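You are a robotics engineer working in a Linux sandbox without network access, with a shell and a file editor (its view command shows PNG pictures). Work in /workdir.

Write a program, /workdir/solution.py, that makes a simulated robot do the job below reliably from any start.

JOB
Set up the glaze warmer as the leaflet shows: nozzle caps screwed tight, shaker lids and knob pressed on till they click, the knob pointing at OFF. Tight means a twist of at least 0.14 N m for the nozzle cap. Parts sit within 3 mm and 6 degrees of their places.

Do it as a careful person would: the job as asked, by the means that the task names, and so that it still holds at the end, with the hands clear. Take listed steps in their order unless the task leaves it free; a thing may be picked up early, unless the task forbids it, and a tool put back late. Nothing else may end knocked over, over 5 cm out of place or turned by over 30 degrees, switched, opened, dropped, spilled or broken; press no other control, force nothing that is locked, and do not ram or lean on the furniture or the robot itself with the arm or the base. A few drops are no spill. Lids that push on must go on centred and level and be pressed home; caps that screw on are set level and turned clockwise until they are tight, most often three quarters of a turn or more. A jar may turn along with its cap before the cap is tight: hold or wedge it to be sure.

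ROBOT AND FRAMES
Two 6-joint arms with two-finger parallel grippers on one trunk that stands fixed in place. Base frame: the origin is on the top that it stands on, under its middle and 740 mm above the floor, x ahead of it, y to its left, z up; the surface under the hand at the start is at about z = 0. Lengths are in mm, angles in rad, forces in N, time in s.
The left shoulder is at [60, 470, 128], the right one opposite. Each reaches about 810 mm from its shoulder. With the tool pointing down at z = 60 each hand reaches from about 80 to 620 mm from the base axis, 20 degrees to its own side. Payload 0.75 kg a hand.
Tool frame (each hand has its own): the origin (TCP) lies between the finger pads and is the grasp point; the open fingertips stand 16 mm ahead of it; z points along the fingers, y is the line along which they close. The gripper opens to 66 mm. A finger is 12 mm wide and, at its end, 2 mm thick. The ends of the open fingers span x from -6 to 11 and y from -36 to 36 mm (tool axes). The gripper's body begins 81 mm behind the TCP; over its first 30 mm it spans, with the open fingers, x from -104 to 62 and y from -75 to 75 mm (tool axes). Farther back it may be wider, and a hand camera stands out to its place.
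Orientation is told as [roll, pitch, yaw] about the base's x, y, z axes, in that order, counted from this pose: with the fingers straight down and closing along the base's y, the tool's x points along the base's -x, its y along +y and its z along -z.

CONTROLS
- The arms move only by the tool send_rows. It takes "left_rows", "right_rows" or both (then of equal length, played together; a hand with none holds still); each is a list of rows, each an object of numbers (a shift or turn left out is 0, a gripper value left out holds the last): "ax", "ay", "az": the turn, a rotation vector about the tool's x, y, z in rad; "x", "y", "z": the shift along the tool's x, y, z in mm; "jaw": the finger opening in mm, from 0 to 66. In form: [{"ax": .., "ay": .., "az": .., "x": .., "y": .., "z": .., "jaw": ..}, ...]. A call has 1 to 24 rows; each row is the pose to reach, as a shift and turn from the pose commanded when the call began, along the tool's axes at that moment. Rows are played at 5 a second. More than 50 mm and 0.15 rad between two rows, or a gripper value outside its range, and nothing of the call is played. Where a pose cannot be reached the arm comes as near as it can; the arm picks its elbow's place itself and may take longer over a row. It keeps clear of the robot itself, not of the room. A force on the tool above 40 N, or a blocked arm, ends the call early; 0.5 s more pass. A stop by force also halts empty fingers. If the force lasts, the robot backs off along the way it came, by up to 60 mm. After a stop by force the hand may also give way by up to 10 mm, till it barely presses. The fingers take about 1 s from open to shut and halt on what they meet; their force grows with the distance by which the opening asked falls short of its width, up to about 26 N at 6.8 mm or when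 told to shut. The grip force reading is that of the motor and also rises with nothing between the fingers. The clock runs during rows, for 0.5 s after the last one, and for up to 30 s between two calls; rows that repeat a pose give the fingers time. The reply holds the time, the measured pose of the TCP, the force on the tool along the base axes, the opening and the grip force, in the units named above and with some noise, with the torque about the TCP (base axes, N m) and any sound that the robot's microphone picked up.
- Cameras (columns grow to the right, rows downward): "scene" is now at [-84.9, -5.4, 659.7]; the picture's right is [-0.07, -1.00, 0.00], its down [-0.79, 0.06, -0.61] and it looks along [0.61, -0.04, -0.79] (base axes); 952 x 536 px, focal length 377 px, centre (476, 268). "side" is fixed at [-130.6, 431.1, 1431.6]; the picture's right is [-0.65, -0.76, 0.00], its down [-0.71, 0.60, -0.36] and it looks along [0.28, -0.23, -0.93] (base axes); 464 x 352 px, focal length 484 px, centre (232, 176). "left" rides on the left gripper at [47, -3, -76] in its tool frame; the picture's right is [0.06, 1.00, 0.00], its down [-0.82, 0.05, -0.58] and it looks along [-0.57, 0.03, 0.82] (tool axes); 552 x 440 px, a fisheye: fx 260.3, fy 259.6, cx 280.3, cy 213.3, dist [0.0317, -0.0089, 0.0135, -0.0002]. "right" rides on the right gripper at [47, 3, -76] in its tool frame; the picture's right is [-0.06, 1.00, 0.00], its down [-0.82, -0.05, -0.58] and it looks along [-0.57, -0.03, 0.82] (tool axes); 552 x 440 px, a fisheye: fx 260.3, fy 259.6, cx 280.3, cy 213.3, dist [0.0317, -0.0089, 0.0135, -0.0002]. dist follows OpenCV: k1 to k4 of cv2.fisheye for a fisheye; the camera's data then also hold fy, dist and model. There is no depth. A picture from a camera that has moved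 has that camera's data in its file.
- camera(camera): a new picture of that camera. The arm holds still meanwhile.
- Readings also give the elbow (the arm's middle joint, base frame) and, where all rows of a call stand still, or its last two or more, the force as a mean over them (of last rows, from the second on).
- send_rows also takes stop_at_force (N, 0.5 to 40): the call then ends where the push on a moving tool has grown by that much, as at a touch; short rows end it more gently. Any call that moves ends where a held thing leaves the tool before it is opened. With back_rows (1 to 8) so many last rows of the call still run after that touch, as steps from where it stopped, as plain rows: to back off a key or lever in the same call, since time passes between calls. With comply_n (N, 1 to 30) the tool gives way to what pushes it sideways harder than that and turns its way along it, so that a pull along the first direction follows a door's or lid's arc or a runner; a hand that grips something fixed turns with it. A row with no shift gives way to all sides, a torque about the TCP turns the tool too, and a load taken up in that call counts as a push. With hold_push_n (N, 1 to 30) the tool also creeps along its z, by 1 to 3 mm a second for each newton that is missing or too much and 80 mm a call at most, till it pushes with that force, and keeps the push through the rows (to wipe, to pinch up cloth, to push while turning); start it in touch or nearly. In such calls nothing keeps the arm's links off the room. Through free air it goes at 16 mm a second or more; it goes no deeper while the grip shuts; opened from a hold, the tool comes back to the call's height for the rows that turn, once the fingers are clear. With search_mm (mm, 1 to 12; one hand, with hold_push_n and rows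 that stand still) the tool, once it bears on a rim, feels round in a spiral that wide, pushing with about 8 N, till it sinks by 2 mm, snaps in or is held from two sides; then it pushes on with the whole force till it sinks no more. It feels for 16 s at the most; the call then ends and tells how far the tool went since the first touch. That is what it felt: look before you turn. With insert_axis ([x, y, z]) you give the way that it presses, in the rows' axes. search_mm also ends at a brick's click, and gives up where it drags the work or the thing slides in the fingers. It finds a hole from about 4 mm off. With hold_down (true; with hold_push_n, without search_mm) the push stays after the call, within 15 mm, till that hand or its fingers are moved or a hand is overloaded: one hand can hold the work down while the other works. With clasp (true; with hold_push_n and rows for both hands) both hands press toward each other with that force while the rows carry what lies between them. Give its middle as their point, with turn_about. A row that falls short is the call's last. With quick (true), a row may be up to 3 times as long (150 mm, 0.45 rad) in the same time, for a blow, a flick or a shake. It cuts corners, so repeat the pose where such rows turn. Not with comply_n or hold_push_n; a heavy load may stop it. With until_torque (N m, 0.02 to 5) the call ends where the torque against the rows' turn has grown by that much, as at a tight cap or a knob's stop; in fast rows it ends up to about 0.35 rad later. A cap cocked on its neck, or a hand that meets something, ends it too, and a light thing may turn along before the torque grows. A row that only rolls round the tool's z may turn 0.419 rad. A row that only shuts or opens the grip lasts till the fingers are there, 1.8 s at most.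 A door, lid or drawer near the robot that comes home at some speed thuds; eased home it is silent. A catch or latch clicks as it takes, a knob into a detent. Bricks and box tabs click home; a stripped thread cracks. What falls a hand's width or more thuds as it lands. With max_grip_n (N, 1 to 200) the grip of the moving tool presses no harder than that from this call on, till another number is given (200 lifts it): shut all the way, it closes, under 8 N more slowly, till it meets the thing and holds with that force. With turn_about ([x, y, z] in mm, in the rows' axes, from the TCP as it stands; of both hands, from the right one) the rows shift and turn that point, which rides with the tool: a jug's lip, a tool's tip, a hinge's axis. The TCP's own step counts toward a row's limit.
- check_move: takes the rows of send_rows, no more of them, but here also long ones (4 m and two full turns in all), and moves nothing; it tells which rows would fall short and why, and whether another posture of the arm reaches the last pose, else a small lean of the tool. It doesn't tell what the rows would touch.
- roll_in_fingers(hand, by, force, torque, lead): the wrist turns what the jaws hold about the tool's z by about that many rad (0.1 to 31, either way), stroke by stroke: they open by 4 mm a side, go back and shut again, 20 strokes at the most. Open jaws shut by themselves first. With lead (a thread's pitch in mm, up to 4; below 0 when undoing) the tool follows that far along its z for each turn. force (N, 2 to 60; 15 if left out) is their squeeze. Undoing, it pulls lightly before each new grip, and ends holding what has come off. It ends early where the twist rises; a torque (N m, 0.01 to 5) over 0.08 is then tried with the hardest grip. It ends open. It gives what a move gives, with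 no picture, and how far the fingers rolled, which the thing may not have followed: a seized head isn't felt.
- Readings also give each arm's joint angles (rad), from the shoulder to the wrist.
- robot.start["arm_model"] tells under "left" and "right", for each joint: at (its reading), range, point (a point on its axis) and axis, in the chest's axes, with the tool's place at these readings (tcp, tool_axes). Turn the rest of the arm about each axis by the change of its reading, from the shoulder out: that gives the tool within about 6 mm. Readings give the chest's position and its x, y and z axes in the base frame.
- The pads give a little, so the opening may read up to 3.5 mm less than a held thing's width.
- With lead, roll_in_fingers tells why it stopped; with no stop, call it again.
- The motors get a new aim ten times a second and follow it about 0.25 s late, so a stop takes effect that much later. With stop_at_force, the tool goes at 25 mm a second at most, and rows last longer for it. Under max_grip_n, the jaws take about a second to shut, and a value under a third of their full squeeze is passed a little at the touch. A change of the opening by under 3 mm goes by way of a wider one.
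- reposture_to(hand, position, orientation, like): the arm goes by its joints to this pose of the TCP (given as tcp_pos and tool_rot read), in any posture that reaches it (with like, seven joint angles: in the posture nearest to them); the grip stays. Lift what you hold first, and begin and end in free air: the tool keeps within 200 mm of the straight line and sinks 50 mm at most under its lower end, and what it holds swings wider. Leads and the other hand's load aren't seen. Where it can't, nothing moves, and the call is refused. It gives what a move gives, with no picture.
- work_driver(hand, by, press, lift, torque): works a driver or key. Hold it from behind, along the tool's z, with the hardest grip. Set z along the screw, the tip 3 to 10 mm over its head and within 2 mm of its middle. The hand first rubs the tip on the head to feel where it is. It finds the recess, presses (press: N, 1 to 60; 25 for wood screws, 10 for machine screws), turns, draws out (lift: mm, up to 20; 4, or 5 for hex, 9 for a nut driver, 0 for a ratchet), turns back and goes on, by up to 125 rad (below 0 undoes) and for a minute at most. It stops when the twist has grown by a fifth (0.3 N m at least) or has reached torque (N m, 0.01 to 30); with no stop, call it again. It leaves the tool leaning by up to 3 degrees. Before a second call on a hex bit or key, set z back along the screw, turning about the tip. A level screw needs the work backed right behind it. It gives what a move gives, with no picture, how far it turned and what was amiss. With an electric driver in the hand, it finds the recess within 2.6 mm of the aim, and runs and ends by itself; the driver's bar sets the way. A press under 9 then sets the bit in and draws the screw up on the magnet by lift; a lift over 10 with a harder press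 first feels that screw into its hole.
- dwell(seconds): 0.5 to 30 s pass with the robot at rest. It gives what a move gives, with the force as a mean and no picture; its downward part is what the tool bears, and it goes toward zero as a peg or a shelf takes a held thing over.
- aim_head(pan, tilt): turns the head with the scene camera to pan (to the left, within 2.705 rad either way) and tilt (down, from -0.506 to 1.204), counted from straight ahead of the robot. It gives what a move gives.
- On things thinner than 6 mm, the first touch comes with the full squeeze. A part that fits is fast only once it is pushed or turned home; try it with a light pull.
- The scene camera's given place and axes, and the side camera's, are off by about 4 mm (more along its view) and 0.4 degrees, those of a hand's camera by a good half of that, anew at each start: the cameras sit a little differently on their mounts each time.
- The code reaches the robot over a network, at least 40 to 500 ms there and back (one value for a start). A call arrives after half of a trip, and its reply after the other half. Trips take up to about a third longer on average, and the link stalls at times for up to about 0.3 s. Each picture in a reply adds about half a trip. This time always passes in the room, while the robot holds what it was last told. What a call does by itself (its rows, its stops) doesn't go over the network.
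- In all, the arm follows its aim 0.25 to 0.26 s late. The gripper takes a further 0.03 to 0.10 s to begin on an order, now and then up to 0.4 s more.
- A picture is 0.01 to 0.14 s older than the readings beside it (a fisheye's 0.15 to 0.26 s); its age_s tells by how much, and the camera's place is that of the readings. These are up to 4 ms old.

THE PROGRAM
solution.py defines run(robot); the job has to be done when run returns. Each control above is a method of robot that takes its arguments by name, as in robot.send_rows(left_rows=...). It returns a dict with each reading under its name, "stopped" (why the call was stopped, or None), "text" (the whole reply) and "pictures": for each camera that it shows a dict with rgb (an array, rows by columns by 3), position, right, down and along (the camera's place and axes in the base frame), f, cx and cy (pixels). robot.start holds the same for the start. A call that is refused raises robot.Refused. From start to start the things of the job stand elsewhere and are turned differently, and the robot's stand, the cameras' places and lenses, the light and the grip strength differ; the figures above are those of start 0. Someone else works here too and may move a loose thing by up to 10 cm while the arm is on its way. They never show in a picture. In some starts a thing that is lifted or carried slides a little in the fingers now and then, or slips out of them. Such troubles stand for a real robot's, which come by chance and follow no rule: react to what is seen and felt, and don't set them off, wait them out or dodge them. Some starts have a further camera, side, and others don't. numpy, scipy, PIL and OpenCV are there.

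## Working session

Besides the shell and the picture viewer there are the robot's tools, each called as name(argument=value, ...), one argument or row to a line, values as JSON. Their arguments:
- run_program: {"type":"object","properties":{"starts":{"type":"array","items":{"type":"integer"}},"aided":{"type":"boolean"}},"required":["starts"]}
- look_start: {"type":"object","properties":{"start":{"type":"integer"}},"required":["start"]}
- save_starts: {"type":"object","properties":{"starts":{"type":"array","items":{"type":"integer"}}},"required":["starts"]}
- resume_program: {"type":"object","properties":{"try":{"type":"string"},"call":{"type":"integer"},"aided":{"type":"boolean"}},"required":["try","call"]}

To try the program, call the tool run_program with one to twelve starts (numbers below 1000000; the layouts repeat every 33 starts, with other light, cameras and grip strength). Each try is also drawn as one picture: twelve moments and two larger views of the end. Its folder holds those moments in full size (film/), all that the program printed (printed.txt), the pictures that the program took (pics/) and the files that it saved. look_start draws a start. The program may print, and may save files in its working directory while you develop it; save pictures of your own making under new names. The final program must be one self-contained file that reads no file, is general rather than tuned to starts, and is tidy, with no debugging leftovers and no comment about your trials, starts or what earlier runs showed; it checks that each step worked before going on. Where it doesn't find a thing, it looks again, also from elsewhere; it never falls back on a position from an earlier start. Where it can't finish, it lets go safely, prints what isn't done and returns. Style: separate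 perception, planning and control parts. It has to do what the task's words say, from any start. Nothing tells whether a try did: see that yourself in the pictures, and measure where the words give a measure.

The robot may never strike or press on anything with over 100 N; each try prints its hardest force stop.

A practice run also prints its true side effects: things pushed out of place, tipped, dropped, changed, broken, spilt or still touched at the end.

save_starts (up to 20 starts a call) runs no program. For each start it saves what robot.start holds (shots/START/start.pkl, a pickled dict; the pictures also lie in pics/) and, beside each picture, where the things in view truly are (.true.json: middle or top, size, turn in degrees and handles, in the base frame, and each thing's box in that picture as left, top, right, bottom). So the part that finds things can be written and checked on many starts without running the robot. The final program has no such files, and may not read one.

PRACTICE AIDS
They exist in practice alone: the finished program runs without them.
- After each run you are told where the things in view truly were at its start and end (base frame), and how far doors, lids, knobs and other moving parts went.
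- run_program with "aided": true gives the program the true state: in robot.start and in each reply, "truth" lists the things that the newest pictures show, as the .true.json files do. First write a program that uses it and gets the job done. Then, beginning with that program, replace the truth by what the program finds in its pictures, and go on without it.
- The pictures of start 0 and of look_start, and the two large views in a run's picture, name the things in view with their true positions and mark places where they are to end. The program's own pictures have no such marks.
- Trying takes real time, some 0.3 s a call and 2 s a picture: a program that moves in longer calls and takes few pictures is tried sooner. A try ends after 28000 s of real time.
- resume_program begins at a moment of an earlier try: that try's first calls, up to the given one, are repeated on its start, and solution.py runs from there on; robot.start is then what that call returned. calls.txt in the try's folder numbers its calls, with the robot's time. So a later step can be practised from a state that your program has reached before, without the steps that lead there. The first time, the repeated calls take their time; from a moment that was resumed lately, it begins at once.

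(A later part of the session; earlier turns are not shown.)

```bash
cd /workdir && cat src/h_control.py src/d_world.py
```

```text
# ======================================================================================
# Control: moving an arm
# ======================================================================================

class Setback(Exception):
    """Something didn't go as planned; the step is taken up again from what can be seen."""


class Friction:
    """How far each joint's command has to lead for the joint to move: a sag under the arm's weight,
    plus or minus a dead zone.  A Kalman filter per joint follows how both differ from the usual."""
    WIDTHS = np.array([3, 17, 7, 5.5, 5, 5.5]) * 1e-3

    def __init__(self):
        self.state = np.zeros((6, 2))
        self.covariance = np.tile(np.diag([0.3, 0.2]) ** 2, (6, 1, 1))

    def lead(self, joints, directions):
        outward = np.sin(joints[1] + Chain.CRANK)
        sag = np.array([0, -13 - 19 * outward, -5, 0, -1, 0]) * 1e-3 + self.WIDTHS * self.state[:, 0]
        return sag + directions * self.WIDTHS * ([1, 0.76 + 0.41 * outward, 1, 1, 1, 1] + self.state[:, 1])

    def forget(self, share):
        self.covariance += share * np.diag([0.25, 0.08]) ** 2

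    def observe(self, joints, directions, command):
        """Learns from where the joints came to rest; a direction of 0 stands for one that is unknown."""
        surplus = command - joints - self.lead(joints, directions)
        # A nearly straight arm may bend its elbow otherwise than asked, with the tool just where it should be.
        surplus -= surplus[2] / (1 + (joints[2] / 1.15) ** 6) * np.array([0, -0.5, 1, 0, -0.5, 0])
        surplus = np.clip(surplus / self.WIDTHS, -0.7, 0.7)
        for joint in np.flatnonzero(directions):
            row = np.array([1, directions[joint]])
            gain = self.covariance[joint] @ row / (row @ self.covariance[joint] @ row + 0.13 ** 2)
            self.state[joint] = np.clip(self.state[joint] + gain * surplus[joint], [-3, -0.6], [3, 0.8])
            self.covariance[joint] -= np.outer(gain, row @ self.covariance[joint])


class Arm:
    """Drives one hand along paths of joint angles, making up for the friction of its joints."""
    STIFFNESS = np.array([43, 250, 240, 10.4, 37, 10.4])     # N m per rad
    ROW_FIELDS = ("x", "y", "z", "ax", "ay", "az", "jaw")

    def __init__(self, drives, hand):
        self.drives, self.hand, self.chain = drives, hand, hand.chain
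        self.friction = Friction()
        self.command, self.anchored = hand.joints.copy(), False

    def anchor(self):
        """Rows count from the pose last commanded; this makes that pose known again without moving the arm."""
        command = self.hand.joints + self.friction.lead(self.hand.joints, 0)
        tool = self.chain.forward(command)
        with contextlib.suppress(Setback):
            self.drives.call("reposture_to", hand=self.hand.name, position=tool[:3, 3].tolist(),
                             orientation=Rotation.from_matrix(tool[:3, :3] @ DOWN).as_euler("xyz").tolist(),
                             like=np.insert(command, 2, 0).tolist())
            self.command, self.anchored = command, True

    def send(self, commands, jaw=None, **options):
        """Plays joint commands as rows, with further rows between those that lie too far apart."""
        rows = [self.command]
        for command in np.clip(commands, self.chain.LOW - 0.03, self.chain.HIGH + 0.02):
            step = twist_between(self.chain.forward(rows[-1]), self.chain.forward(command))
            count = int(max(length(step[3:]) / 48.5, length(step[:3]) / 0.146)) + 1
            rows += list(np.linspace(rows[-1], command, count + 1)[1:])
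        for batch in np.array_split(np.array(rows[1:]), (len(rows) + 22) // 24):
            moves = inverse(self.chain.forward(self.command)) @ self.chain.forward(batch)
            values = [np.r_[move[:3, 3], turn_vector(move[:3, :3]), [] if jaw is None else [jaw]] for move in moves]
            named = [dict(zip(self.ROW_FIELDS, row.tolist())) for row in values]
            self.drives.call("send_rows", **{f"{self.hand.name}_rows": named}, **options)
            self.command = batch[-1]

    def _paced(self, path, speed):
        """Postures along a path, one for each row: gently away, at `speed` mm a row, and gently in."""
        path = finely(np.vstack(path), 0.01)
        tools = self.chain.forward(path)
        twists = np.array([twist_between(a, b) for a, b in zip(tools, tools[1:])])
        steps = np.maximum(length(twists[:, 3:]), 310 * length(twists[:, :3])) + 1e-6
        covered = np.cumsum(steps) - steps / 2
        times = np.r_[0, np.cumsum(steps / np.minimum(speed, 6 + 0.8 * np.minimum(covered, steps.sum() - covered)))]
        rows = np.linspace(0, times[-1], int(np.ceil(times[-1])) + 1)
        return np.array([np.interp(rows, times, angles) for angles in path.T]).T

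    def _leading(self, postures):
        """The commands under which the joints pass through these postures, and the way that each joint
        last turns (0 where it turns too little to tell)."""
        commands, last, run = [self.command], postures[0], np.zeros(6)
        for posture in postures[1:]:
            step = np.where(abs(posture - last) > 0.0005, posture - last, 0)
            commands.append(np.where(step, posture + self.friction.lead(posture, np.sign(step)), commands[-1]))
            last, run = last + step, np.where(step * run < 0, step, run + step)
        return commands[1:], np.sign(run) * (abs(run) > 0.004)

    def _follow(self, postures, free, **options):
        commands, directions = self._leading(postures)
        self.send(commands + commands[-1:], **options)
        self.friction.forget(0.05 + min(2 * length((postures[-1] - postures[0])[1:5]), 1))
        #D note('  mv', self.hand.name[0], len(postures), 'dq', (postures[-1]-postures[0])*1e3, 'miss', (self.hand.joints-postures[-1])*1e3, 'lead', (self.command-self.hand.joints)*1e3, ''.join('-0+'[int(d)+1] for d in directions), 'free' if free else 'touch', 'F%.0f' % length(np.array(DEV.last[self.hand.name+'_force'])))
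        if free:
            self.friction.observe(self.hand.joints, directions, self.command)
            self.anchored &= abs(self.hand.joints - postures[-1]).max() < 0.04

    def move(self, *legs, speed=44, free=True, **options):
        """Follows paths of postures, with a halt after each.  In `free` air the friction is learnt from
        how the joints end."""
        if not self.anchored:
            self.anchor()
        starts = [self.hand.joints] + [leg[-1] for leg in legs]
        self._follow(np.vstack([self._paced(path, speed) for path in zip(starts, legs)]), free, **options)

    def run_up(self, start, goal):
        """Comes to a posture with every joint in motion, which ends more exactly than a small step would."""
        if not self.anchored:
            self.anchor()
        start = goal - np.where(goal < start, -1, 1) * np.maximum(abs(goal - start), 0.005)
        self._follow([*self._paced([self.hand.joints, start], 14), start, goal], free=True)

    def press(self, joints, force):
        """Bears down in this posture on what the tool touches, with this force in N."""
        rates = self.chain.jacobian(joints, carry(self.chain.forward(joints), PINCH))[5] / 1000
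        leads = -force * rates / self.STIFFNESS
        self.send([joints + leads + self.friction.lead(joints, np.clip(leads / 0.003, -1, 1))] * 2)

    def grip(self, gap, force=200):
        self.send([self.command] * 2, gap, max_grip_n=force)
        self.friction.forget(1)


class Drives:
    """Passes calls on to the robot and keeps the hands' readings up to date.  `clicks` counts the parts
    that were heard to snap on, less those that popped off."""

    def __init__(self, robot, world):
        self.robot, self.clicks = robot, 0
        self.arms = {hand: Arm(self, hand) for hand in world.hands}

    def call(self, name, **arguments):
        try:
            reply = getattr(self.robot, name)(**arguments)
        except self.robot.Refused as refusal:
            reply = {"stopped": f"refused: {refusal}"}
        sounds = str(reply.get("heard"))
        self.clicks += sounds.count("snap") + sounds.count("click") - sounds.count("pop")
        trouble = reply["stopped"] or "out of reach" in reply["text"] and "a pose was out of reach"
        for hand, arm in self.arms.items():
            if f"{hand.name}_tcp_pos" in reply:
                hand.read(reply)
            if trouble:
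                arm.command, arm.anchored = hand.joints.copy(), False
        if trouble:
            raise Setback(trouble)
        return reply


# ======================================================================================
# Perception: what is known of the hands and of the table
# ======================================================================================

class Drift:
    """How far a tool truly lies from where its motors read it, as a twist that varies smoothly with
    the joint angles: a Gaussian process that learns from the hand's pictures."""
    FRAMES = ((1.2 * DEG, 3), (1.8 * DEG, 4), (1.5 * DEG, 2), (1.2 * DEG, 1.5))
    RIPPLES = ((0.9, 0.8 * DEG, 4.0), (0.15, 0.12 * DEG, 0.6))
    WEIGHTS = np.array([0.7, 1, 1, 1, 1, 0.35])
    MEMORY = 70

    def __init__(self, chain):
        self.chain = chain
        self.joints, self.rows, self.values = np.zeros((0, 6)), np.zeros((0, 6, 6)), np.zeros((0, 6))
        self.pulls, self.steady, self.precision = np.zeros((0, 6)), np.zeros(6 * len(self.FRAMES)), np.zeros((0, 0))
        self.latest = np.zeros(6)

    def _basis(self, joints):
        """Twists that are constant in the base, the turret, the wrist and the tool."""
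        tool = self.chain.forward(joints)[..., :3, :3]
        frames = (np.eye(3), about(2, self.chain.sense * joints[..., 0]),
                  tool @ about(2, -self.chain.sense * joints[..., 5]), tool)
        basis = np.zeros(joints.shape + (6 * len(frames),))
        for k, (frame, (turns, shifts)) in enumerate(zip(frames, self.FRAMES)):
            basis[..., :3, 6 * k:6 * k + 3], basis[..., 3:, 6 * k + 3:6 * k + 6] = turns * frame, shifts * frame
        return basis

    def _ripples(self, first, second):
        square = cdist(first * self.WEIGHTS, second * self.WEIGHTS, "sqeuclidean")
        return [(np.exp(-0.5 * square / width ** 2), spread(turns, shifts)) for width, turns, shifts in self.RIPPLES]

    def _covariance(self, first, second):
        steady = self._basis(first).reshape(-1, len(self.steady)) @ self._basis(second).reshape(-1, len(self.steady)).T
        return steady + sum(np.kron(near, size) for near, size in self._ripples(first, second))

    def _noise(self, joints):
        jacobian = 0.0005 * self.chain.jacobian(joints)
        return jacobian @ jacobian.T + spread(0.02 * DEG, 0.1)

    def at(self, joints):
        flat = joints.reshape(-1, 6)
        ripple = sum(near @ self.pulls @ size for near, size in self._ripples(flat, self.joints))
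        nearness = np.exp(-0.5 * cdist(flat, self.joints[-1:], "sqeuclidean") / 0.4 ** 2).sum(1, keepdims=True)
        return (self._basis(flat) @ self.steady + ripple + nearness * self.latest).reshape(joints.shape)

    def doubt(self, joints):
        link = self._covariance(joints[None], self.joints)
        return self._covariance(joints[None], joints[None]) + self._noise(joints) - link @ self.precision @ link.T

    def learn(self, joints, before, after):
        """Takes in what a picture added: `before` and `after` are the twist's mean and covariance."""
        scale = np.r_[[DEG] * 3, 1, 1, 1]
        old, new = (np.linalg.inv(doubt / np.outer(scale, scale)) for _, doubt in (before, after))
        gains, axes = np.linalg.eigh(new - old)
        gains = np.sqrt(np.maximum(gains, 1e-4))
        rows = gains[:, None] * axes.T / scale
        value = rows @ before[0] + np.where(gains > 0.02, axes.T @ new @ ((after[0] - before[0]) / scale) / gains, 0)
        keep = np.flatnonzero((length((self.joints - joints) * self.WEIGHTS) > 0.02)
                              | (length(self.rows[:, :, 3:]).sum(1) > 3 * length(rows[:, 3:]).sum()))
        if len(keep) >= self.MEMORY:
            apart = cdist(self.joints[keep], self.joints[keep]) + 9 * np.tri(len(keep))
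            keep = np.delete(keep, apart[:-8].min(1).argmin())
        self.joints, self.rows, self.values = (np.r_[known[keep], [fresh]] for known, fresh in
                                               ((self.joints, joints), (self.rows, rows), (self.values, value)))
        rows = block_diag(*self.rows)
        prior = self._covariance(self.joints, self.joints) + block_diag(*map(self._noise, self.joints))
        gain = np.linalg.solve(rows @ prior @ rows.T + np.eye(len(rows)), rows).T
        self.precision, self.pulls = gain @ rows, (gain @ self.values.ravel()).reshape(-1, 6)
        self.steady = np.einsum("nij,ni->j", self._basis(self.joints), self.pulls)
        self.latest = self.latest + after[0] - self.at(joints)


def box_points(box, pitch):
    """Points on the surface of a box (x0, x1, y0, y1, z0, z1)."""
    ends = np.reshape(box[:6], (3, 2))
    points = lattice(*(np.linspace(a, b, int(np.ceil((b - a) / pitch)) + 1) for a, b in ends))
    return points[((points == ends[:, 0]) | (points == ends[:, 1])).any(1)]


class Hand:
    """An arm as it is read and as it truly stands, and what it holds.  `hold` is the load's pose in
    the tool's frame as last seen, `seized` the one in which it was gripped or to which it has slid."""
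    LINK_RADII = np.repeat([40, 38, 44], [8, 8, 3])

    def __init__(self, name, start):
        self.name = name
        self.chain = Chain(np.add(start["chest position"], start["arm_model"][name]["point"][1]))
        self.drift = Drift(self.chain)
        self.load, self.hold, self.seized = None, np.eye(4), np.eye(4)
        self.read(start)
        self.mount = self.told_mount = inverse(self.chain.forward(self.joints)) @ camera_pose(start["pictures"][name])

    def read(self, reply):
        """Takes in a reply's readings; the tool's pose sharpens the coarse joint angles."""
        roll, pitch, yaw = reply[f"{self.name}_tool_rot"]
        reading = pose(about(2, yaw) @ about(1, pitch) @ about(0, roll) @ DOWN, reply[f"{self.name}_tcp_pos"])
        joints = np.delete(reply[f"{self.name}_joint angles"], 2)
        weights = np.repeat([1 / 0.0004, 1 / 0.12], 3)
        rows = self.chain.jacobian(joints) * weights[:, None]
        miss = twist_between(self.chain.forward(joints), reading) * weights
        self.joints = joints + np.linalg.solve(rows.T @ rows + np.eye(6) / 0.001 ** 2, rows.T @ miss)
        self.gap = reply[f"{self.name}_finger_gap"]
        self.twist = -reading[:3, 2] @ reply[f"{self.name}_torque"]

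    def take_hold(self, part, seen):
        """Notes that the fingers hold a part at about the pose `seen`; they square it to their pads."""
        holds = [nearest_spin(part.kind, inverse(grip.pose), seen) for grip in part.kind.grips]
        moves = [twist_between(pose(position=PINCH), seen @ inverse(hold) @ pose(position=PINCH)) for hold in holds]
        best = np.argmin(length(moves * np.repeat([60, 1], 3)))
        hold = shifted(turned_about(holds[best], moves[best][1] * Y, PINCH), moves[best][3:] * [1, 0, 1])
        self.load, self.hold, self.seized, part.seated = part, hold, hold.copy(), False

    def tool_at(self, joints):
        return twisted(self.chain.forward(joints), self.drift.at(joints))

    @property
    def tool(self):
        return self.tool_at(self.joints)

    def joints_for(self, tools, rounds=3):
        """The joint readings at which the tool truly has these poses."""
        joints = self.chain.solve(tools)
        for _ in range(rounds):
            joints = self.chain.solve(twisted(tools, -self.drift.at(np.maximum(joints, self.chain.LOW))))
        return joints

    def link_balls(self, joints):
        """Middles of the balls, of LINK_RADII, that enclose the arm up to the gripper's motor."""
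        tool, axes, places = self.chain.links(joints)
        shoulder, elbow, wrist = (places[..., k, None, :] for k in (1, 2, 3))
        upper = elbow - shoulder
        crank = 0.96 * upper - 0.19 * cross(axes[..., 1, None, :], upper)
        shares = np.linspace(0, 1, 8)[:, None]
        return np.concatenate([shoulder + (0.1 + 0.9 * shares) * crank, elbow + shares * (wrist - elbow),
                               wrist + shares[1:4] * 105 * tool[..., None, :3, 2]], axis=-2)


class Thing(Body):
    """One of the things on the table.  It is `known` once it has been seen, until it is missed."""

    def __init__(self, kind, place=None):
        super().__init__(kind.solids, np.eye(4) if place is None else place)
        self.kind, self.known, self.seated, self.support = kind, place is not None, False, np.nan

    @property
    def centre(self):
        return carry(self.pose, self.kind.centre)


class World:
    """The warmer, the things round it and the two hands."""

    def __init__(self, start):
        self.hands = [Hand(name, start) for name in ("left", "right")]
        self.warmer, self.leaflet = Thing(WARMER), Thing(LEAFLET)
        self.parts = [Thing(kind) for kind in (INSERT, PLATE, *BOTTLES, *SHAKERS, KNOB, THERMOMETER, *[CAP, LID] * 3)]
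        self.robot = Body([lathe([(radius, 0, UNKNOWN), (radius, top, UNKNOWN), (0, top, UNKNOWN)], (x, y, 0), 3, 500)
                           for x, y, radius, top in ROBOT_POSTS], np.eye(4))

    def other(self, hand):
        return self.hands[1 - self.hands.index(hand)]

    def holder(self, part):
        return next((hand for hand in self.hands if hand.load is part), None)

    def standing(self):
        """The parts whose place is known and that no hand holds."""
        return [part for part in self.parts if part.known and not self.holder(part)]

    def scenery(self):
        return [thing for thing in (self.warmer, self.leaflet) if thing.known] + self.standing() + [self.robot]

    def ground(self, points):
        """The height of whatever would bear a thing at these points."""
        height = np.zeros(points.shape[:-1])
        if self.warmer.known:
            local = carry(inverse(self.warmer.pose), points)
            for box in WARMER.bounds[:GROUND_BOXES]:
                height[footprint_distance(local, box) < 0] = box[5]
        return height

    def lowered(self, kind, poses):
        """The poses, moved up or down till the thing touches the ground."""
        points = carry(poses, kind.outside)
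        return shifted(poses, (self.ground(points) - points[..., 2]).max(-1)[..., None] * Z)

    def nearest_rest(self, kind, place):
        """The pose nearest to this one in which the thing lies flat."""
        up = place[2, :3]
        spins = about(2, [-heading(-up)]) if kind.folds == ROUND else kind.spins[:, :3, :3]
        ups = np.array([(rest @ spin)[2] for rest in kind.rests for spin in spins])
        level = turned_about(place, swing(place[:3, :3] @ ups[(ups @ up).argmax()], Z), carry(place, kind.centre))
        return self.lowered(kind, level)
```

```bash
cd /workdir && cat src/f_eyes.py; cat dev/mock.py; cat dev/hook.py; cat dev/exp.py
```

```text
# ======================================================================================
# Perception: taking pictures and keeping the world up to date
# ======================================================================================

SEARCH_ORDER = [[INSERT], [PLATE], BOTTLES, SHAKERS, [LID, CAP], [KNOB], [THERMOMETER]]
STANDARDS = (0.68, 0.66, 0.6, 0.55, 0.47)
# How far a load may be from where it was gripped, about the pinch: if it sits firm, and if it slides.
FIRM = spread([0.8 * DEG, 0.7 * DEG, 0.25 * DEG], [0.6, 0.3, 0.6])
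SLIDE = spread([2 * DEG, 10 * DEG, 0.5 * DEG], [4, 0.5, 5])


def snug(kind):
    """How far a part may be from the middle of its seat when it sits in it."""
    return spread([0.3 / kind.radius, 0.3 / kind.radius, 2 / kind.radius], [0.8, 0.8, 0.6 if kind.squat else 0.2])


def blot(picture, points, margin):
    """Marks the convex shape round some points as unusable in a picture."""
    if (((points - picture.eye) @ picture.pose[:3, 2]) > 1).all() or picture.lens is not None:
        mask = np.zeros(picture.valid.shape, np.uint8)
        outline = cv2.convexHull(np.clip(picture.project(points), -3000, 3000).astype(np.int32))
        cv2.fillConvexPoly(mask, outline, 1)
        cv2.polylines(mask, [outline], True, 1, 2 * margin + 1)
        picture.valid &= mask == 0


def blot_arm(picture, hand, own):
    """Marks what an arm hides as unusable; `own` tells that the picture is from its own camera."""
    tool = picture.pose @ inverse(hand.mount) if own else hand.tool
    ahead = own or unit(tool[:3, 3] - picture.eye) @ picture.pose[:3, 2] > 0.2
    for side, piece in itertools.product((-1, 1), FINGER_SOLIDS if ahead else ()):
        points = np.r_[piece.corners, piece.points]
        blot(picture, carry(tool, (points + Y * hand.gap / 2) * [1, side, 1]), 4 if own else 10)
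    for box in GRIPPER_BOXES if ahead and not own else ():
        blot(picture, carry(tool, box_points(box, 200)), 10)
    mask = np.zeros(picture.valid.shape, np.uint8)
    mask[GRIPPER_ROW:] = own
    for middle, radius in zip(hand.link_balls(hand.joints)[:12 if own else None], hand.LINK_RADII):
        if unit(middle - picture.eye) @ picture.pose[:3, 2] > 0.3:
            outline = picture.project(middle + radius * unit(box_points((-1, 1) * 3, 1)))
            cv2.fillConvexPoly(mask, cv2.convexHull(np.clip(outline, -3000, 3000).astype(np.int32)), 1)
    picture.valid &= mask == 0


def calibrate_mount(hand, pictures):
    """Finds where a hand's camera truly sits from the dark outlines of the fingers.  `pictures` are
    pairs of a picture and the gap between the fingers."""
    shares = np.linspace(0, 1, 8)[:, None, None]
    lines = (FINGER_LINES[:, 0] + shares * (FINGER_LINES[:, 1] - FINGER_LINES[:, 0])).reshape(-1, 3)
    along = np.tile(unit(FINGER_LINES[:, 1] - FINGER_LINES[:, 0]), (len(shares), 1))
    deviations = np.repeat([0.22 * DEG, 2.0], 3)

    def traced(error, shift=0.0):
        back = inverse(twisted(hand.told_mount, error * deviations))
        return np.array([[picture.project(carry(picture.pose @ back, (lines + shift * along + Y * gap / 2) * [1, side, 1]))
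                          for side in (-1, 1)] for picture, gap in pictures])

    error = np.zeros(6)
    for reach in (18, 10, 5, 3):
        pixels = traced(error)
        outward = unit(traced(error, 0.1) - pixels)[..., ::-1] * [[[1, -1]], [[-1, 1]]]
        steps = np.arange(-reach, reach + 0.1, 0.25)
        grey = np.array([sample(picture.contrast[..., 0].copy(), rows.reshape(-1, len(steps), 2)) - 30 for (picture, _), rows
                         in zip(pictures, pixels[..., None, :] + steps[:, None] * outward[..., None, :])])
        rise = ((grey[..., 14:] - grey[..., 8:-6]) * (grey[..., :-14] < 70)).reshape(pixels.shape[:-1] + (-1,))
        edges = pixels + steps[11:-3][rise.argmax(-1)][..., None] * outward
        outward *= (rise.max(-1) > 15)[..., None]
        error = least_squares(lambda guess: np.r_[((traced(guess) - edges) * outward).sum(-1).ravel(), 0.7 * guess],
                              error, loss="soft_l1", f_scale=0.7, max_nfev=15).x
    hand.mount = twisted(hand.told_mount, error * deviations)


class Eyes:
    """Takes pictures and keeps the world in step with them."""

    def __init__(self, call, world):
        self.call, self.world = call, world

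    def _take(self, camera):
        return Picture(self.call("camera", camera=camera)["pictures"][camera])

    def _in_view(self, picture, things, share=0.3):
        return [thing for thing in things
                if picture.shows(picture.project(carry(thing.pose, thing.kind.outside))).mean() > share]

    def overview(self):
        """A picture from the head, aligned with the warmer; None if the warmer isn't found.  If the
        warmer has been moved, the parts in it go along and the others have to be sought again."""
        world, picture = self.world, self._take("scene")
        told, before, known = picture.pose, world.warmer.pose, world.warmer.known
        for hand in world.hands:
            blot_arm(picture, hand, own=False)
        if known:
            fit([(picture, world.warmer)], [picture], world.scenery(), (4, 2.5, 1.5, 1))
            if Contour(picture, world.warmer, world.scenery()).support() > 0.5:
                return picture
        picture.pose, picture.doubt = told, CAMERA_DOUBT
        if not find_warmer(world, picture):
            world.warmer.pose, world.warmer.known = before, known
            return None
        for part in world.standing():
            part.pose, part.known = world.warmer.pose @ inverse(before) @ part.pose, part.seated
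        return picture

    def confirm(self, hand, part):
        """Whether a part is seen to sit where it has been seated.  If it isn't, it is sought round there."""
        place, part.doubt = part.pose, snug(part.kind)
        picture, scenery = self.look(hand, [part]), self.world.scenery()
        settled = part.pose, part.doubt
        part.doubt = spread(5 * DEG, 4)
        fit([(picture, part)], [part], scenery, (5, 3, 2, 1.3, 1))
        loose, miss = self._support(picture, part, scenery), twist_between(nearest_spin(part.kind, place, part.pose), part.pose)
        #D note(' confirm %.2f %.2f' % (part.support, loose), twist_between(place, settled[0])/UN, miss/UN)
        if part.support < 0.5 or loose > part.support + 0.12 and (length(miss[:3]) > 4 * DEG or length(miss[3:]) > 3.5):
            part.seated, part.known = False, loose > 0.6
            self.search([picture], [part], part.centre, 130)
        else:
            part.pose, part.doubt = settled
        return part.seated

    def look(self, hand, focus=()):
        """A picture from a hand.  It corrects the hand's pose, its load's, and those of the `focus` things.
        If little is where it should be, a second picture is taken and the hand is trusted less."""
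        for leeway in (1, 2.5):
            picture = self._take(hand.name)
            if hand.mount is hand.told_mount:
                calibrate_mount(hand, [(picture, hand.gap)])
            picture.pose = hand.tool @ hand.mount
            for arm in self.world.hands:
                blot_arm(picture, arm, own=arm is hand)
            if hand.load:
                self._follow_load(hand, picture)
            missed = self._follow_hand(hand, picture, focus, leeway)
            if missed is not None:
                break
        for part in self.world.standing():
            if part in missed and not part.seated:
                part.known = False
                self.search([picture], [part], part.centre, 130)
                #D note('   MISSED', part.kind.name, 'refound' if part.known else 'lost', part.centre, 'focus' if part in focus else '')
                part.known |= part not in focus
            if part in focus and part.kind.folds == 1 and not part.seated:
                self._try_reversed(picture, part)
        return picture

    def _try_reversed(self, picture, part):
        """Turns a nearly symmetric part end for end if it fits the picture better that way."""
        scenery, straight_on = self.world.scenery(), (part.pose, part.doubt)
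        support = self._support(picture, part, scenery)
        part.pose, part.doubt = part.pose @ pose(about(2, np.pi)), part.doubt + spread([0, 0, 3 * DEG], [1.5, 1.5, 0])
        fit([(picture, part)], [part], scenery, (3, 2, 1.3, 1))
        #D note('   reversed', part.kind.name, '%.2f %.2f' % (support, self._support(picture, part, scenery)))
        if not self._support(picture, part, scenery) > support + 0.02:
            part.pose, part.doubt = straight_on

    def _follow_load(self, hand, picture):
        """Fits the load where it was gripped; if it fits clearly better elsewhere, it has slid."""
        tool, load, scenery = hand.tool, hand.load, self.world.scenery()
        axes = block_diag(tool[:3, :3], tool[:3, :3])

        def doubt_at(point, doubt):
            arm = lever(point - carry(tool, PINCH)) @ axes
            return arm @ doubt @ arm.T

        def fitted(start, doubt, blurs):
            load.pose, load.doubt = start, doubt_at(start[:3, 3], doubt)
            fit([(picture, load)], [load], scenery, blurs)
            return Contour(picture, load, scenery).support(), inverse(tool) @ load.pose

        load.pose = expected = tool @ hand.seized
        twist = best_twist(picture, [load], scenery, doubt_at(picture.eye, SLIDE))
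        slid = [fitted(start, SLIDE / 3, (4, 2.5, 1.5, 1))
                for start in (expected, picture.pose @ inverse(twisted(picture.pose, twist)) @ expected)]
        load.support, hand.hold = fitted(tool @ hand.seized, FIRM, (2.5, 1.5, 1))
        if max(support for support, _ in slid) < 0.6 > load.support:
            slid += [fitted(turned_about(expected, angle * DEG * tool[:3, 1], carry(tool, PINCH)), SLIDE / 2, (7, 4, 2.5, 1.5, 1))
                     for angle in (-80, -60, -45, -30, -15, 15, 30, 45, 60, 80)]
        support, hold = max(slid, key=lambda result: result[0])
        #D note('   load %.2f' % load.support, twist_between(hand.seized, hand.hold)/UN, '%.2f' % support, twist_between(hand.seized, hold)/UN)
        margin = min(0.05 + 0.25 * length(twist_between(hand.seized, hold)[:3]), 0.13) if support > 0.66 else 0.2
        if support > load.support + margin:
            hand.take_hold(load, hold)
            load.support, hand.hold = support, hold
        load.pose = tool @ hand.hold
        for box in load.kind.bounds:
            points = np.vstack([solid.points for solid in load.solids])
            blot(picture, carry(load.pose, points[box_distance(points, box) < 0.5]), 3)

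    def _follow_hand(self, hand, picture, focus, leeway):
        """Fits the camera to the warmer and the nearest parts, and returns those that aren't there.
        Without extra `leeway` for the hand's pose, a poor fit is dropped and None is returned."""
        world, told, scenery = self.world, picture.pose, self.world.scenery()
        before = hand.drift.at(hand.joints), leeway ** 2 * (2 * hand.drift.doubt(hand.joints) + spread(0.1 * DEG, 0.5 * leeway))
        arm = lever(picture.eye - hand.tool[:3, 3])
        doubt = arm @ before[1] @ arm.T
        # Little but glare shows of the insert once it sits in the warmer.
        plain = [part for part in world.standing() if part in focus or not (part.seated and part.kind is INSERT)]
        marks = sorted(self._in_view(picture, plain, 0.15),
                       key=lambda part: (part not in focus, length(part.centre - picture.eye)))[:7]
        priors = {part: (part.pose, part.doubt + (spread(0.1 * DEG, 0.12) if part.seated else spread([0, 0, DEG], [1, 1, 0])))
                  for part in marks}
        # A part that is to be gripped has to show clearly, or nearly as clearly as it did before.
        needed = {part: 0.4 if part.seated or part not in focus else 0.47 if 0.6 < part.support < 0.8 else 0.56 for part in marks}
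        start = twisted(told, best_twist(picture, [world.warmer, *marks], scenery, doubt + spread(0, 1)))
        while True:
            picture.pose, picture.doubt = start, doubt
            fit([(picture, thing) for thing in (world.warmer, *marks)], [picture, *self._reset(marks, priors)],
                scenery, (3.5, 2, 1.3, 1), means={picture: told})
            for thing in (world.warmer, *marks):
                thing.support = self._support(picture, thing, scenery)
            #D note('   look', hand.name[0], twist_between(told, picture.pose)/UN, 'sd', np.sqrt(np.diag(picture.doubt))/UN, ' '.join(f'{p.kind.name[:4]}{p.support:.2f}' for p in (world.warmer, *marks)), 'AGAIN' if leeway > 1 else '')
            if leeway == 1 and np.nansum([thing.support - 0.55 for thing in (world.warmer, *marks)]) < 0:
                self._reset(marks, priors)
                return None
            absent = [part for part in marks if part.support < needed[part]]
            if not absent:
                break
            marks = [part for part in marks if part not in self._reset(absent, priors)]
        back = np.linalg.inv(arm)
        after = twist_between(hand.chain.forward(hand.joints), picture.pose @ inverse(hand.mount)), back @ picture.doubt @ back.T
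        if not world.warmer.support < 0.4:
            hand.drift.learn(hand.joints, before, after)
        return [part for part in (*self._in_view(picture, priors, 0.6), *focus) if part not in marks]

    @staticmethod
    def _reset(parts, priors):
        for part in parts:
            part.pose, part.doubt = priors[part]
        return parts

    @staticmethod
    def _support(picture, thing, scenery):
        """The share of a thing's contour that lies on edges; NaN if too little of it is in view."""
        contour = Contour(picture, thing, scenery)
        return contour.support(1.5) if contour.extent.sum() > (400 if thing.kind is WARMER else 60) else np.nan

    def search(self, pictures, parts, near=(0, 0, 0), within=np.inf):
        """Looks for missing parts in pictures: the large and plain ones first, and ever less strictly."""
        world = self.world
        bodies = world.scenery() + [Body([TABLE_TOP], world.warmer.pose)]
        search = Search(world, [Evidence(picture, bodies) for picture in pictures])
        for standard, group in itertools.product(STANDARDS, SEARCH_ORDER):
            search.find([part for part in parts if part.kind in group], standard, near, within)
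        return search
"""kinematic dry run of the job on cached worlds: python3 dev/mock.py layout.. (V=1 for all notes)"""
import glob,sys,pickle,time,os,traceback
exec(compile(''.join(open(f).read() for f in sorted(glob.glob('/workdir/src/*.py'))).replace('#D ',''),'/workdir/solution.py','exec'))
np.set_printoptions(precision=1,suppress=True,linewidth=250,floatmode='fixed'); UN=np.r_[DEG,DEG,DEG,1,1,1]
class DEV: last=None
def wanted(s): return True
def note(*a):
    if os.environ.get('V') or a[0]=='PLAN' and (os.environ.get('P') or not isinstance(a[3],str) or float(a[4].split()[1])>6) or a[0]==' route' and float(a[2].split()[1])<-3 and os.environ.get('P'): print('%.0f'%R.t,*a)
class Mock:
    class Refused(Exception): pass
    def __init__(s,start):
        s.start=start; s.W=World(start); s.q={h.name:h.joints for h in s.W.hands}; s.c=dict(s.q); s.gap={'left':66,'right':66}; s.t=0; s.n=0; s.pics=0; s.turn=0; s.F=Friction()
    def reply(s,**k):
        r={'stopped':None,'text':'',**k}; s.n+=1; s.t+=.75
        for h in s.W.hands:
            n=h.name; T=h.chain.forward(s.q[n]); r.update({n+'_tcp_pos':T[:3,3],n+'_tool_rot':Rotation.from_matrix(T[:3,:3]@DOWN).as_euler('xyz'),n+'_joint angles':np.insert(s.q[n],2,0),n+'_finger_gap':s.gap[n],n+'_torque':Z*(.06+.6*max(s.turn-12.3,0)),n+'_force':np.zeros(3)})
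        DEV.last=r; return r
    def aim_head(s,**k): return s.reply()
    def reposture_to(s,hand,like,**k): s.c[hand]=np.delete(like,2); return s.reply()
    def send_rows(s,**k):
        for h in s.W.hands:
            n=h.name; rows=k.get(n+'_rows',[]); T=h.chain.forward(s.c[n]); assert len(rows)<=24
            for r in rows:
                s.t+=.2; c=h.chain.solve(T@pose(turn(np.array([r['ax'],r['ay'],r['az']])),(r['x'],r['y'],r['z'])))
                if abs(c-s.c[n]).max()>.45: print('JUMP',c*10,s.c[n]*10)
                load=J.world.hands[n=='right'].load
                if any(f.name=='binds' for f in traceback.extract_stack()): s.turn+=abs(c-s.c[n])[5]
                s.c[n]=c; s.q[n]=np.clip(s.q[n],c-s.F.lead(c,1),c-s.F.lead(c,-1))
                if 'jaw' in r: s.gap[n]=r['jaw'] or s.width-1
                if any(f.name=='mount' for f in traceback.extract_stack()): s.turn=0
        return s.reply(**({'heard':'snap'} if any(f.name=='press' for f in traceback.extract_stack()) else {}))
_sz=Worker.seize
def seize(s,part,width,*a,**k): R.width=width; return _sz(s,part,width,*a,**k)
Worker.seize=seize
def look(s,hand,focus=()):
    R.pics+=1; R.t+=1
    for p in s.world.parts: p.support=.9
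    return 1
def overview(s):
    W=s.world
    if not W.warmer.known:
        W.warmer.pose,W.leaflet.pose,ps=cache; W.warmer.known=W.leaflet.known=True
    return 1
def search(s,*a):
    for p,q in zip(s.world.parts,cache[2]):
        if not p.known: p.pose,p.known=q,True
def confirm(s,hand,part): return look(s,hand)
Eyes.look,Eyes.overview,Eyes.search,Eyes.confirm=look,overview,search,confirm
for k in sys.argv[1:]:
    cache=pickle.load(open(f'/workdir/dev/worlds/{k}.pkl','rb')); R=Mock(pickle.load(open(f'/workdir/shots/{k}/start.pkl','rb'))); J=Job(R); t=time.time(); print('==',k); J.run(); print('views',[sum(viewpoint(J.world,h,carry(s.pose,s.kind.centre),170+s.kind.radius/2) is not None for h in J.world.hands) for s in J.seats]); print('sim %.0f calls %d pics %d cpu %.0f'%(R.t,R.n,R.pics,time.time()-t))

# ---------------- development hook
import pickle,time,traceback,builtins,os
cv2.setNumThreads(1)
np.set_printoptions(precision=1,suppress=True,linewidth=250,floatmode='fixed')
UN=np.r_[DEG,DEG,DEG,1,1,1]
class DEV: log=[]; snaps=[]; clock=0; t0=time.time(); out=None; truth={}; start=None; n=0; npic=0; wait=0; job=None
def note(*a):
    if DEV.out: builtins.print(f'{DEV.n} {DEV.clock:.0f}',*a,file=DEV.out,flush=True)
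def print(*a): note('PRINT',*a); builtins.print(*a)
class Proxy:
    def __init__(s,r): s.r=r; s.start=r.start; s.Refused=r.Refused
    def __getattr__(s,n):
        def f(**k):
            t=time.time(); r=getattr(s.r,n)(**k); DEV.wait+=time.time()-t; DEV.n+=1; DEV.clock=r.get('clock',DEV.clock); DEV.npic+=bool(r['pictures'])
            DEV.log.append((n,k,{**r,'pictures':{c:{a:b for a,b in d.items() if a!='rgb'} for c,d in r['pictures'].items()}})); DEV.last=r
            extra=[l for l in r['text'].split('\n') if l and not l.startswith(('clock','left_','right_','chest','head pan','taken','left joints allow','right joints allow','stops so far','hardest press','stopped in'))]
            if extra: note('TEXT',n,' | '.join(extra))
            return r
        return f
def true_of(part):
    W=DEV.job.world; c=[t for t in DEV.last.get('truth',[]) if t['name'].split()[-1]==part.kind.name.split()[-1]]
    if not c or DEV.origin is None: return ''
    me=carry(inverse(W.warmer.pose),part.centre); t=min(c,key=lambda t:length(me+DEV.origin-t['centre']))
    return f"{part.kind.name} true {np.subtract(t['centre'],DEV.origin)} tilt {t['tilt']} yaw {t['yaw']} est-true {me+DEV.origin-t['centre']} tilt {tilt_of(part.pose)/DEG:.1f}"
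_look=Eyes.look
def look(s,hand,focus=(),**k):
    p=_look(s,hand,focus,**k); W=s.world
    if hand.load: hand.load.pose=hand.tool@hand.hold
    for x in ([hand.load] if hand.load else focus): note('   pic',DEV.npic,true_of(x))
    DEV.snaps.append(dict(n=DEV.n,npic=DEV.npic,cam=hand.name,pose=p.pose,doubt=p.doubt,joints=hand.joints,gap=hand.gap,hold=hand.hold,seized=hand.seized,mount=hand.mount,warmer=W.warmer.pose,leaflet=W.leaflet.pose,load=W.parts.index(hand.load) if hand.load else None,focus=[W.parts.index(x) for x in focus],parts=[(x.pose,x.known,x.seated,x.doubt) for x in W.parts]))
    return p
Eyes.look=look
def run(robot):
    DEV.out=open('notes.txt','w'); DEV.start=STARTS.get(tuple(robot.start['left_tcp_pos']))
    pl=[t['centre'] for t in robot.start.get('truth',[]) if t['name']=='well plate']; DEV.origin=np.array([pl[0][0]-45,pl[0][1]-285,0]) if pl else None
    DEV.log.append(('start',{},{**robot.start,'pictures':{c:{a:b for a,b in d.items() if a!='rgb'} for c,d in robot.start['pictures'].items()}}))
    try: DEV.job=Job(Proxy(robot)); DEV.job.run()
    except Exception: print(traceback.format_exc()[-900:])
    finally:
        pickle.dump((DEV.log,DEV.snaps),open('log.pkl','wb')); print(f'real {time.time()-DEV.t0:.0f} waiting {DEV.wait:.0f} calls {DEV.n} pics {DEV.npic} clock {DEV.clock}')
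def wanted(seat): return True
_tighten=Job.tighten
def tighten(s,seat):
    if 'pandan' in seat.label: return _tighten(s,seat)
    seat.fast=True
Job.tighten=tighten
```

```bash
cd /workdir && tail -5 runs/013_start61/notes.txt; tail -3 runs/013_start61/calls.txt; cat runs/013_start61/printed.txt; OMP_NUM_THREADS=1 P=1 /usr/bin/time -v python3 dev/mock.py 28 2>&1 | egrep -v "^\s+(Page|Swaps|File|Socket|Signals|Average|Major|Minor|Volunt|Involunt)" | tail -40
```

```text
488 847   mv r 5 dq [ -3.2 -67.8 -62.6  -0.8 130.2   0.6] miss [-0.4 -0.6 -1.1 -0.9  1.3 -1.8] lead [ -2.8 -50.3  -7.6   0.0   1.5   2.3] 0--0+0 free F8
489 847    look r [-0.0 -0.1 -0.0 -0.2 -0.0 -0.0] sd [0.0 0.0 0.0 0.1 0.1 0.1] warm0.91 shak0.84 blue0.82 ther0.83 pand0.86 shak0.77 well0.81 yell0.77 
489 847    pic 145 shaker lid true [-53.0 -22.0 104.0] tilt 0 yaw -48.0 est-true [0.2 0.2 0.4] tilt 0.6
489 847  confirm 0.84 0.84 [-0.6 -0.1 -0.1 -0.1 -0.6 -0.3] [-0.9 -0.1 -0.0 -0.2 -0.7 -0.1]
489 847 SEATED lid of the blue shaker
487 845.2 s send_rows
488 846.8 s send_rows
489 847.0 s camera
bash: line 235: /usr/bin/time: No such file or directory
```

```bash
cd /workdir && grep -nE "PLAN|PECK|SEATED|PRINT|TEXT|MISSED|TIGHT|confirm" runs/013_start64/notes.txt | cut -c1-220
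```

```text
47:24 39 PLAN water insert left final cost 0.2 lean 5 0 [550.1 364.9  52.8]
76:38 93  PECK water insert 0 -15.7 -12.9
85:44 100  confirm 0.90 0.89 [ 0.0  0.3 -0.2 -0.4 -0.1  0.3] [-0.6  0.4 -0.4 -0.5 -0.9  0.1]
86:44 100 SEATED water insert
87:44 100 PLAN well plate left final cost 3.5 lean 0 0 [364.4 319.1  31.0]
120:58 122  PECK well plate 0 -11.9 -10.8
132:62 129  PECK well plate 0 -8.1 -6.8
140:67 134  confirm 0.83 0.83 [ 0.1 -0.0  0.4  1.7  0.1  0.2] [ 0.2 -0.3  0.4  1.8  0.1  0.2]
141:67 134 SEATED well plate
142:67 134 PLAN thermometer right final cost 10.5 lean 16 60 [ 521.6 -218.7   16.3]
177:84 173  PECK thermometer 0 -7.5 -7.5
186:90 180  confirm 0.89 0.89 [-0.1 -0.3  1.2  0.1  0.2  0.2] [-0.1 -0.5  0.0  0.7 -0.4  0.4]
187:90 180 SEATED thermometer
188:90 180 PLAN chocolate bottle left final cost 0.1 lean 0 0 [284.2 251.5  71.3]
201:97 195 PRINT in mount <run_path>.Setback: stopped in row 8 (left hand): the held thing left the tool; the commanded pose is now the measured one
202:97 195 PRINT stopped in row 8 (left hand): the held thing left the tool; the commanded pose is now the measured one
210:104 206 PLAN chocolate bottle left final cost 0.1 lean 0 0 [282.8 250.4  71.0]
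241:118 228  PECK chocolate bottle 0 -8.2 -7.9
250:124 235  confirm 0.86 0.86 [ 0.1 -0.2  0.0  0.3 -0.6 -0.2] [ 0.4 -0.1  0.2  0.3 -0.3 -0.7]
251:124 235 SEATED chocolate bottle
252:124 235 PLAN strawberry bottle left final cost 1.4 lean 0 0 [240.8 404.2  70.9]
283:138 257  PECK strawberry bottle 0 -9.1 -8.7
292:144 264  confirm 0.90 0.90 [-0.0 -0.1 -0.1  0.2  0.9 -0.1] [ 0.1 -0.0 -0.1  0.1  1.2 -0.3]
293:144 264 SEATED strawberry bottle
295:144 264 PLAN pandan bottle left [171.7 -38.3  21.0] cost 27.5 lean 25 20 [621.0 283.2  20.7]
318:158 297 PLAN pandan bottle right final cost 9.7 lean 45 45 [128.8 -79.1  20.5]
351:176 333  PECK pandan bottle 0 -5.0 -4.6
361:183 341  confirm 0.84 0.84 [ 0.1 -0.2  0.7  0.8 -0.4 -0.1] [-0.0 -1.1 -1.4  2.5 -0.8 -0.1]
362:183 341 SEATED pandan bottle
363:183 341 PLAN nozzle cap right [130.0   0.0   0.0] cost 7.3 lean 0 0 [ 418.9 -172.1   33.1]
384:195 363 PLAN nozzle cap left final cost 0.8 lean 0 0 [129.2   1.1  21.0]
419:211 390  PECK cap of the chocolate bottle 0 -5.5 -5.4
423:214 393  confirm 0.76 0.77 [-0.2 -0.1  0.4  0.2 -0.2  0.6] [-1.0 -0.9  0.0  0.3 -0.2  1.2]
424:214 393 SEATED cap of the chocolate bottle
425:214 393 PLAN nozzle cap right final cost 5.6 lean 30 30 [ 463.0 -231.5   33.3]
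432:217 401    MISSED nozzle cap refound [ 483.9 -177.6   33.0] focus
434:217 401 PRINT the nozzle cap isn't where it was
435:217 401 PLAN nozzle cap right final cost 5.6 lean 30 30 [ 483.9 -177.6   33.0]
468:232 424  PECK cap of the strawberry bottle 0 -5.9 -5.8
472:235 427  confirm 0.90 0.90 [ 0.3 -0.1  0.2  0.3 -0.2  0.9] [ 0.6 -0.2 -0.0  0.1 -0.5  1.3]
473:235 427 SEATED cap of the strawberry bottle
474:235 427 PLAN nozzle cap right final cost 2.2 lean 15 15 [ 442.0 -373.2   33.2]
503:248 446  PECK cap of the pandan bottle 0 -5.6 -5.3
507:251 449  confirm 0.83 0.84 [ 0.1 -0.1  0.7 -0.5 -0.0  0.8] [ 0.2  0.0  0.0 -0.8 -0.4  1.7]
508:251 449 SEATED cap of the pandan bottle
509:251 449 PLAN cap of the pandan bottle right final cost 0 lean 8
731:371 641  confirm 0.27 0.41 [0.0 0.0 0.0 0.0 0.0 0.0] [-16.2  -8.4   0.0   2.1  -9.0  -0.4]
732:371 641 NOT SEATED cap of the pandan bottle
733:371 641 PRINT the cap of the pandan bottle doesn't sit in its place
737:371 641 PLAN nozzle cap left final cost 79.9 lean 21 15 [344.4  32.9 113.0]
744:375 666    MISSED nozzle cap refound [269.4  15.4  65.0] focus
746:375 666 PRINT the nozzle cap isn't where it was
747:375 666 PLAN nozzle cap right final cost 25.0 lean 15 15 [269.4  15.4  65.0]
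754:379 693    MISSED nozzle cap lost [269.4  15.4  65.0] focus
756:379 693 PRINT the nozzle cap isn't where it was
813:409 760 PRINT there is no way to bring the nozzle cap
814:409 760 PRINT there is no way to bring the nozzle cap
815:409 760 PRINT there is no way to bring the nozzle cap
816:409 760 PRINT there is no way to bring the nozzle cap
817:409 760 PRINT there is no way to bring the nozzle cap
818:409 760 PRINT there is no way to bring the nozzle cap
819:409 760 PLAN red shaker left final cost 4.0 lean 30 30 [ 233.4 -152.4   41.9]
853:425 814  PECK red shaker 0 -5.5 -5.4
861:430 820  confirm 0.89 0.90 [ 0.1  0.4  1.5 -0.5 -0.6  0.1] [ 0.0  0.7  0.0 -1.3 -0.5  0.4]
862:430 820 SEATED red shaker
863:430 820 PLAN yellow shaker right final cost 1.0 lean 15 15 [ 268.3 -344.9   42.3]
870:433 828    MISSED nozzle cap lost [ 601.4 -155.6   16.0] 
898:446 852  PECK yellow shaker 0 -5.2 -5.0
906:451 857  confirm 0.88 0.89 [-0.6 -0.1 -0.5  0.1 -0.0  0.2] [-1.1 -0.0 -0.0 -0.1 -0.8  0.6]
907:451 857 SEATED yellow shaker
908:451 857 PLAN blue shaker right final cost 0.1 lean 0 0 [ 269.0 -408.3   30.3]
913:453 863    MISSED nozzle cap lost [ 601.4 -155.6   16.0] 
944:466 889  PECK blue shaker 0 -1.8 -1.6
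962:474 898  PECK blue shaker 1 -7.2 -6.8
970:479 905  confirm 0.85 0.85 [-0.3 -0.2 -1.6 -0.5 -0.5  0.3] [-2.0 -1.1  0.0  0.2 -2.3  1.0]
971:479 905 SEATED blue shaker
972:479 905 PLAN shaker lid right final cost 7.8 lean 30 30 [ 342.6 -170.7   19.9]
1005:494 929  PECK lid of the red shaker 0 -3.1 -0.6
1023:502 939  PECK lid of the red shaker 1 -3.7 -3.6
1024:503 940 TEXT send_rows heard: snap
1029:506 943  confirm 0.85 0.87 [ 0.1 -0.0 -0.7  0.3 -0.1  0.4] [ 0.0 -0.2  0.0  0.3 -0.3  0.6]
1030:506 943 SEATED lid of the red shaker
1031:506 943 PLAN shaker lid right final cost 3.9 lean 15 15 [ 303.5 -242.0   20.3]
1064:521 967  PECK lid of the yellow shaker 0 -7.7 -0.6
1082:529 978  PECK lid of the yellow shaker 1 -6.8 -6.3
1083:530 980 TEXT send_rows heard: snap
1088:533 983  confirm 0.81 0.82 [-0.4 -0.1  0.5 -0.3 -1.3  0.2] [-0.6 -0.2  0.0 -0.3 -1.6  0.5]
1089:533 983 SEATED lid of the yellow shaker
1090:533 983 PLAN shaker lid right final cost 2.3 lean 0 0 [ 346.2 -379.7   20.0]
1095:535 988    MISSED nozzle cap lost [ 595.0 -153.3   16.1] 
1100:537 993    MISSED nozzle cap refound [ 529.6 -206.3   37.6] 
1126:547 1012  PECK lid of the blue shaker 0 -4.3 -4.1
1127:548 1014 TEXT send_rows heard: snap
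1132:551 1017  confirm 0.78 0.79 [-1.4 -0.3  1.2 -0.3  0.4  0.9] [-2.2 -0.6 -0.0 -0.2 -0.0  1.4]
1133:551 1017 SEATED lid of the blue shaker
1134:551 1017 PLAN heat knob right final cost 0.3 lean 0 0 [ 491.1 -129.8   22.3]
1140:553 1022    MISSED nozzle cap lost [ 529.6 -206.3   37.6] 
1153:560 1032 PRINT the fingers missed the heat knob
1154:560 1032 PLAN heat knob right final cost 0.3 lean 0 0 [ 490.1 -133.5   22.3]
1160:562 1033    MISSED nozzle cap refound [ 638.8 -158.3   16.1] 
1190:574 1051  PECK heat knob 0 -7.0 -6.8
1191:575 1052 TEXT send_rows heard: snap
1193:576 1054 TEXT send_rows right hand out of reach, approached as far as the arm can: row 1 (row 1: the arm can't take that pose from this posture; short by 0.0 mm and 0.052 rad)
1194:576 1054 PRINT a pose was out of reach
1198:580 1057  confirm 0.83 0.84 [-0.4 -0.5  0.8  0.0  0.3 -0.2] [-0.5 -0.7  0.7  0.2  0.3 -0.5]
1199:580 1057 SEATED heat knob
1202:581 1062 PRINT Not done: cap of the pandan bottle
1203:581 1062 PRINT real 2629 waiting 2164 calls 581 pics 174 clock 1061.8
```

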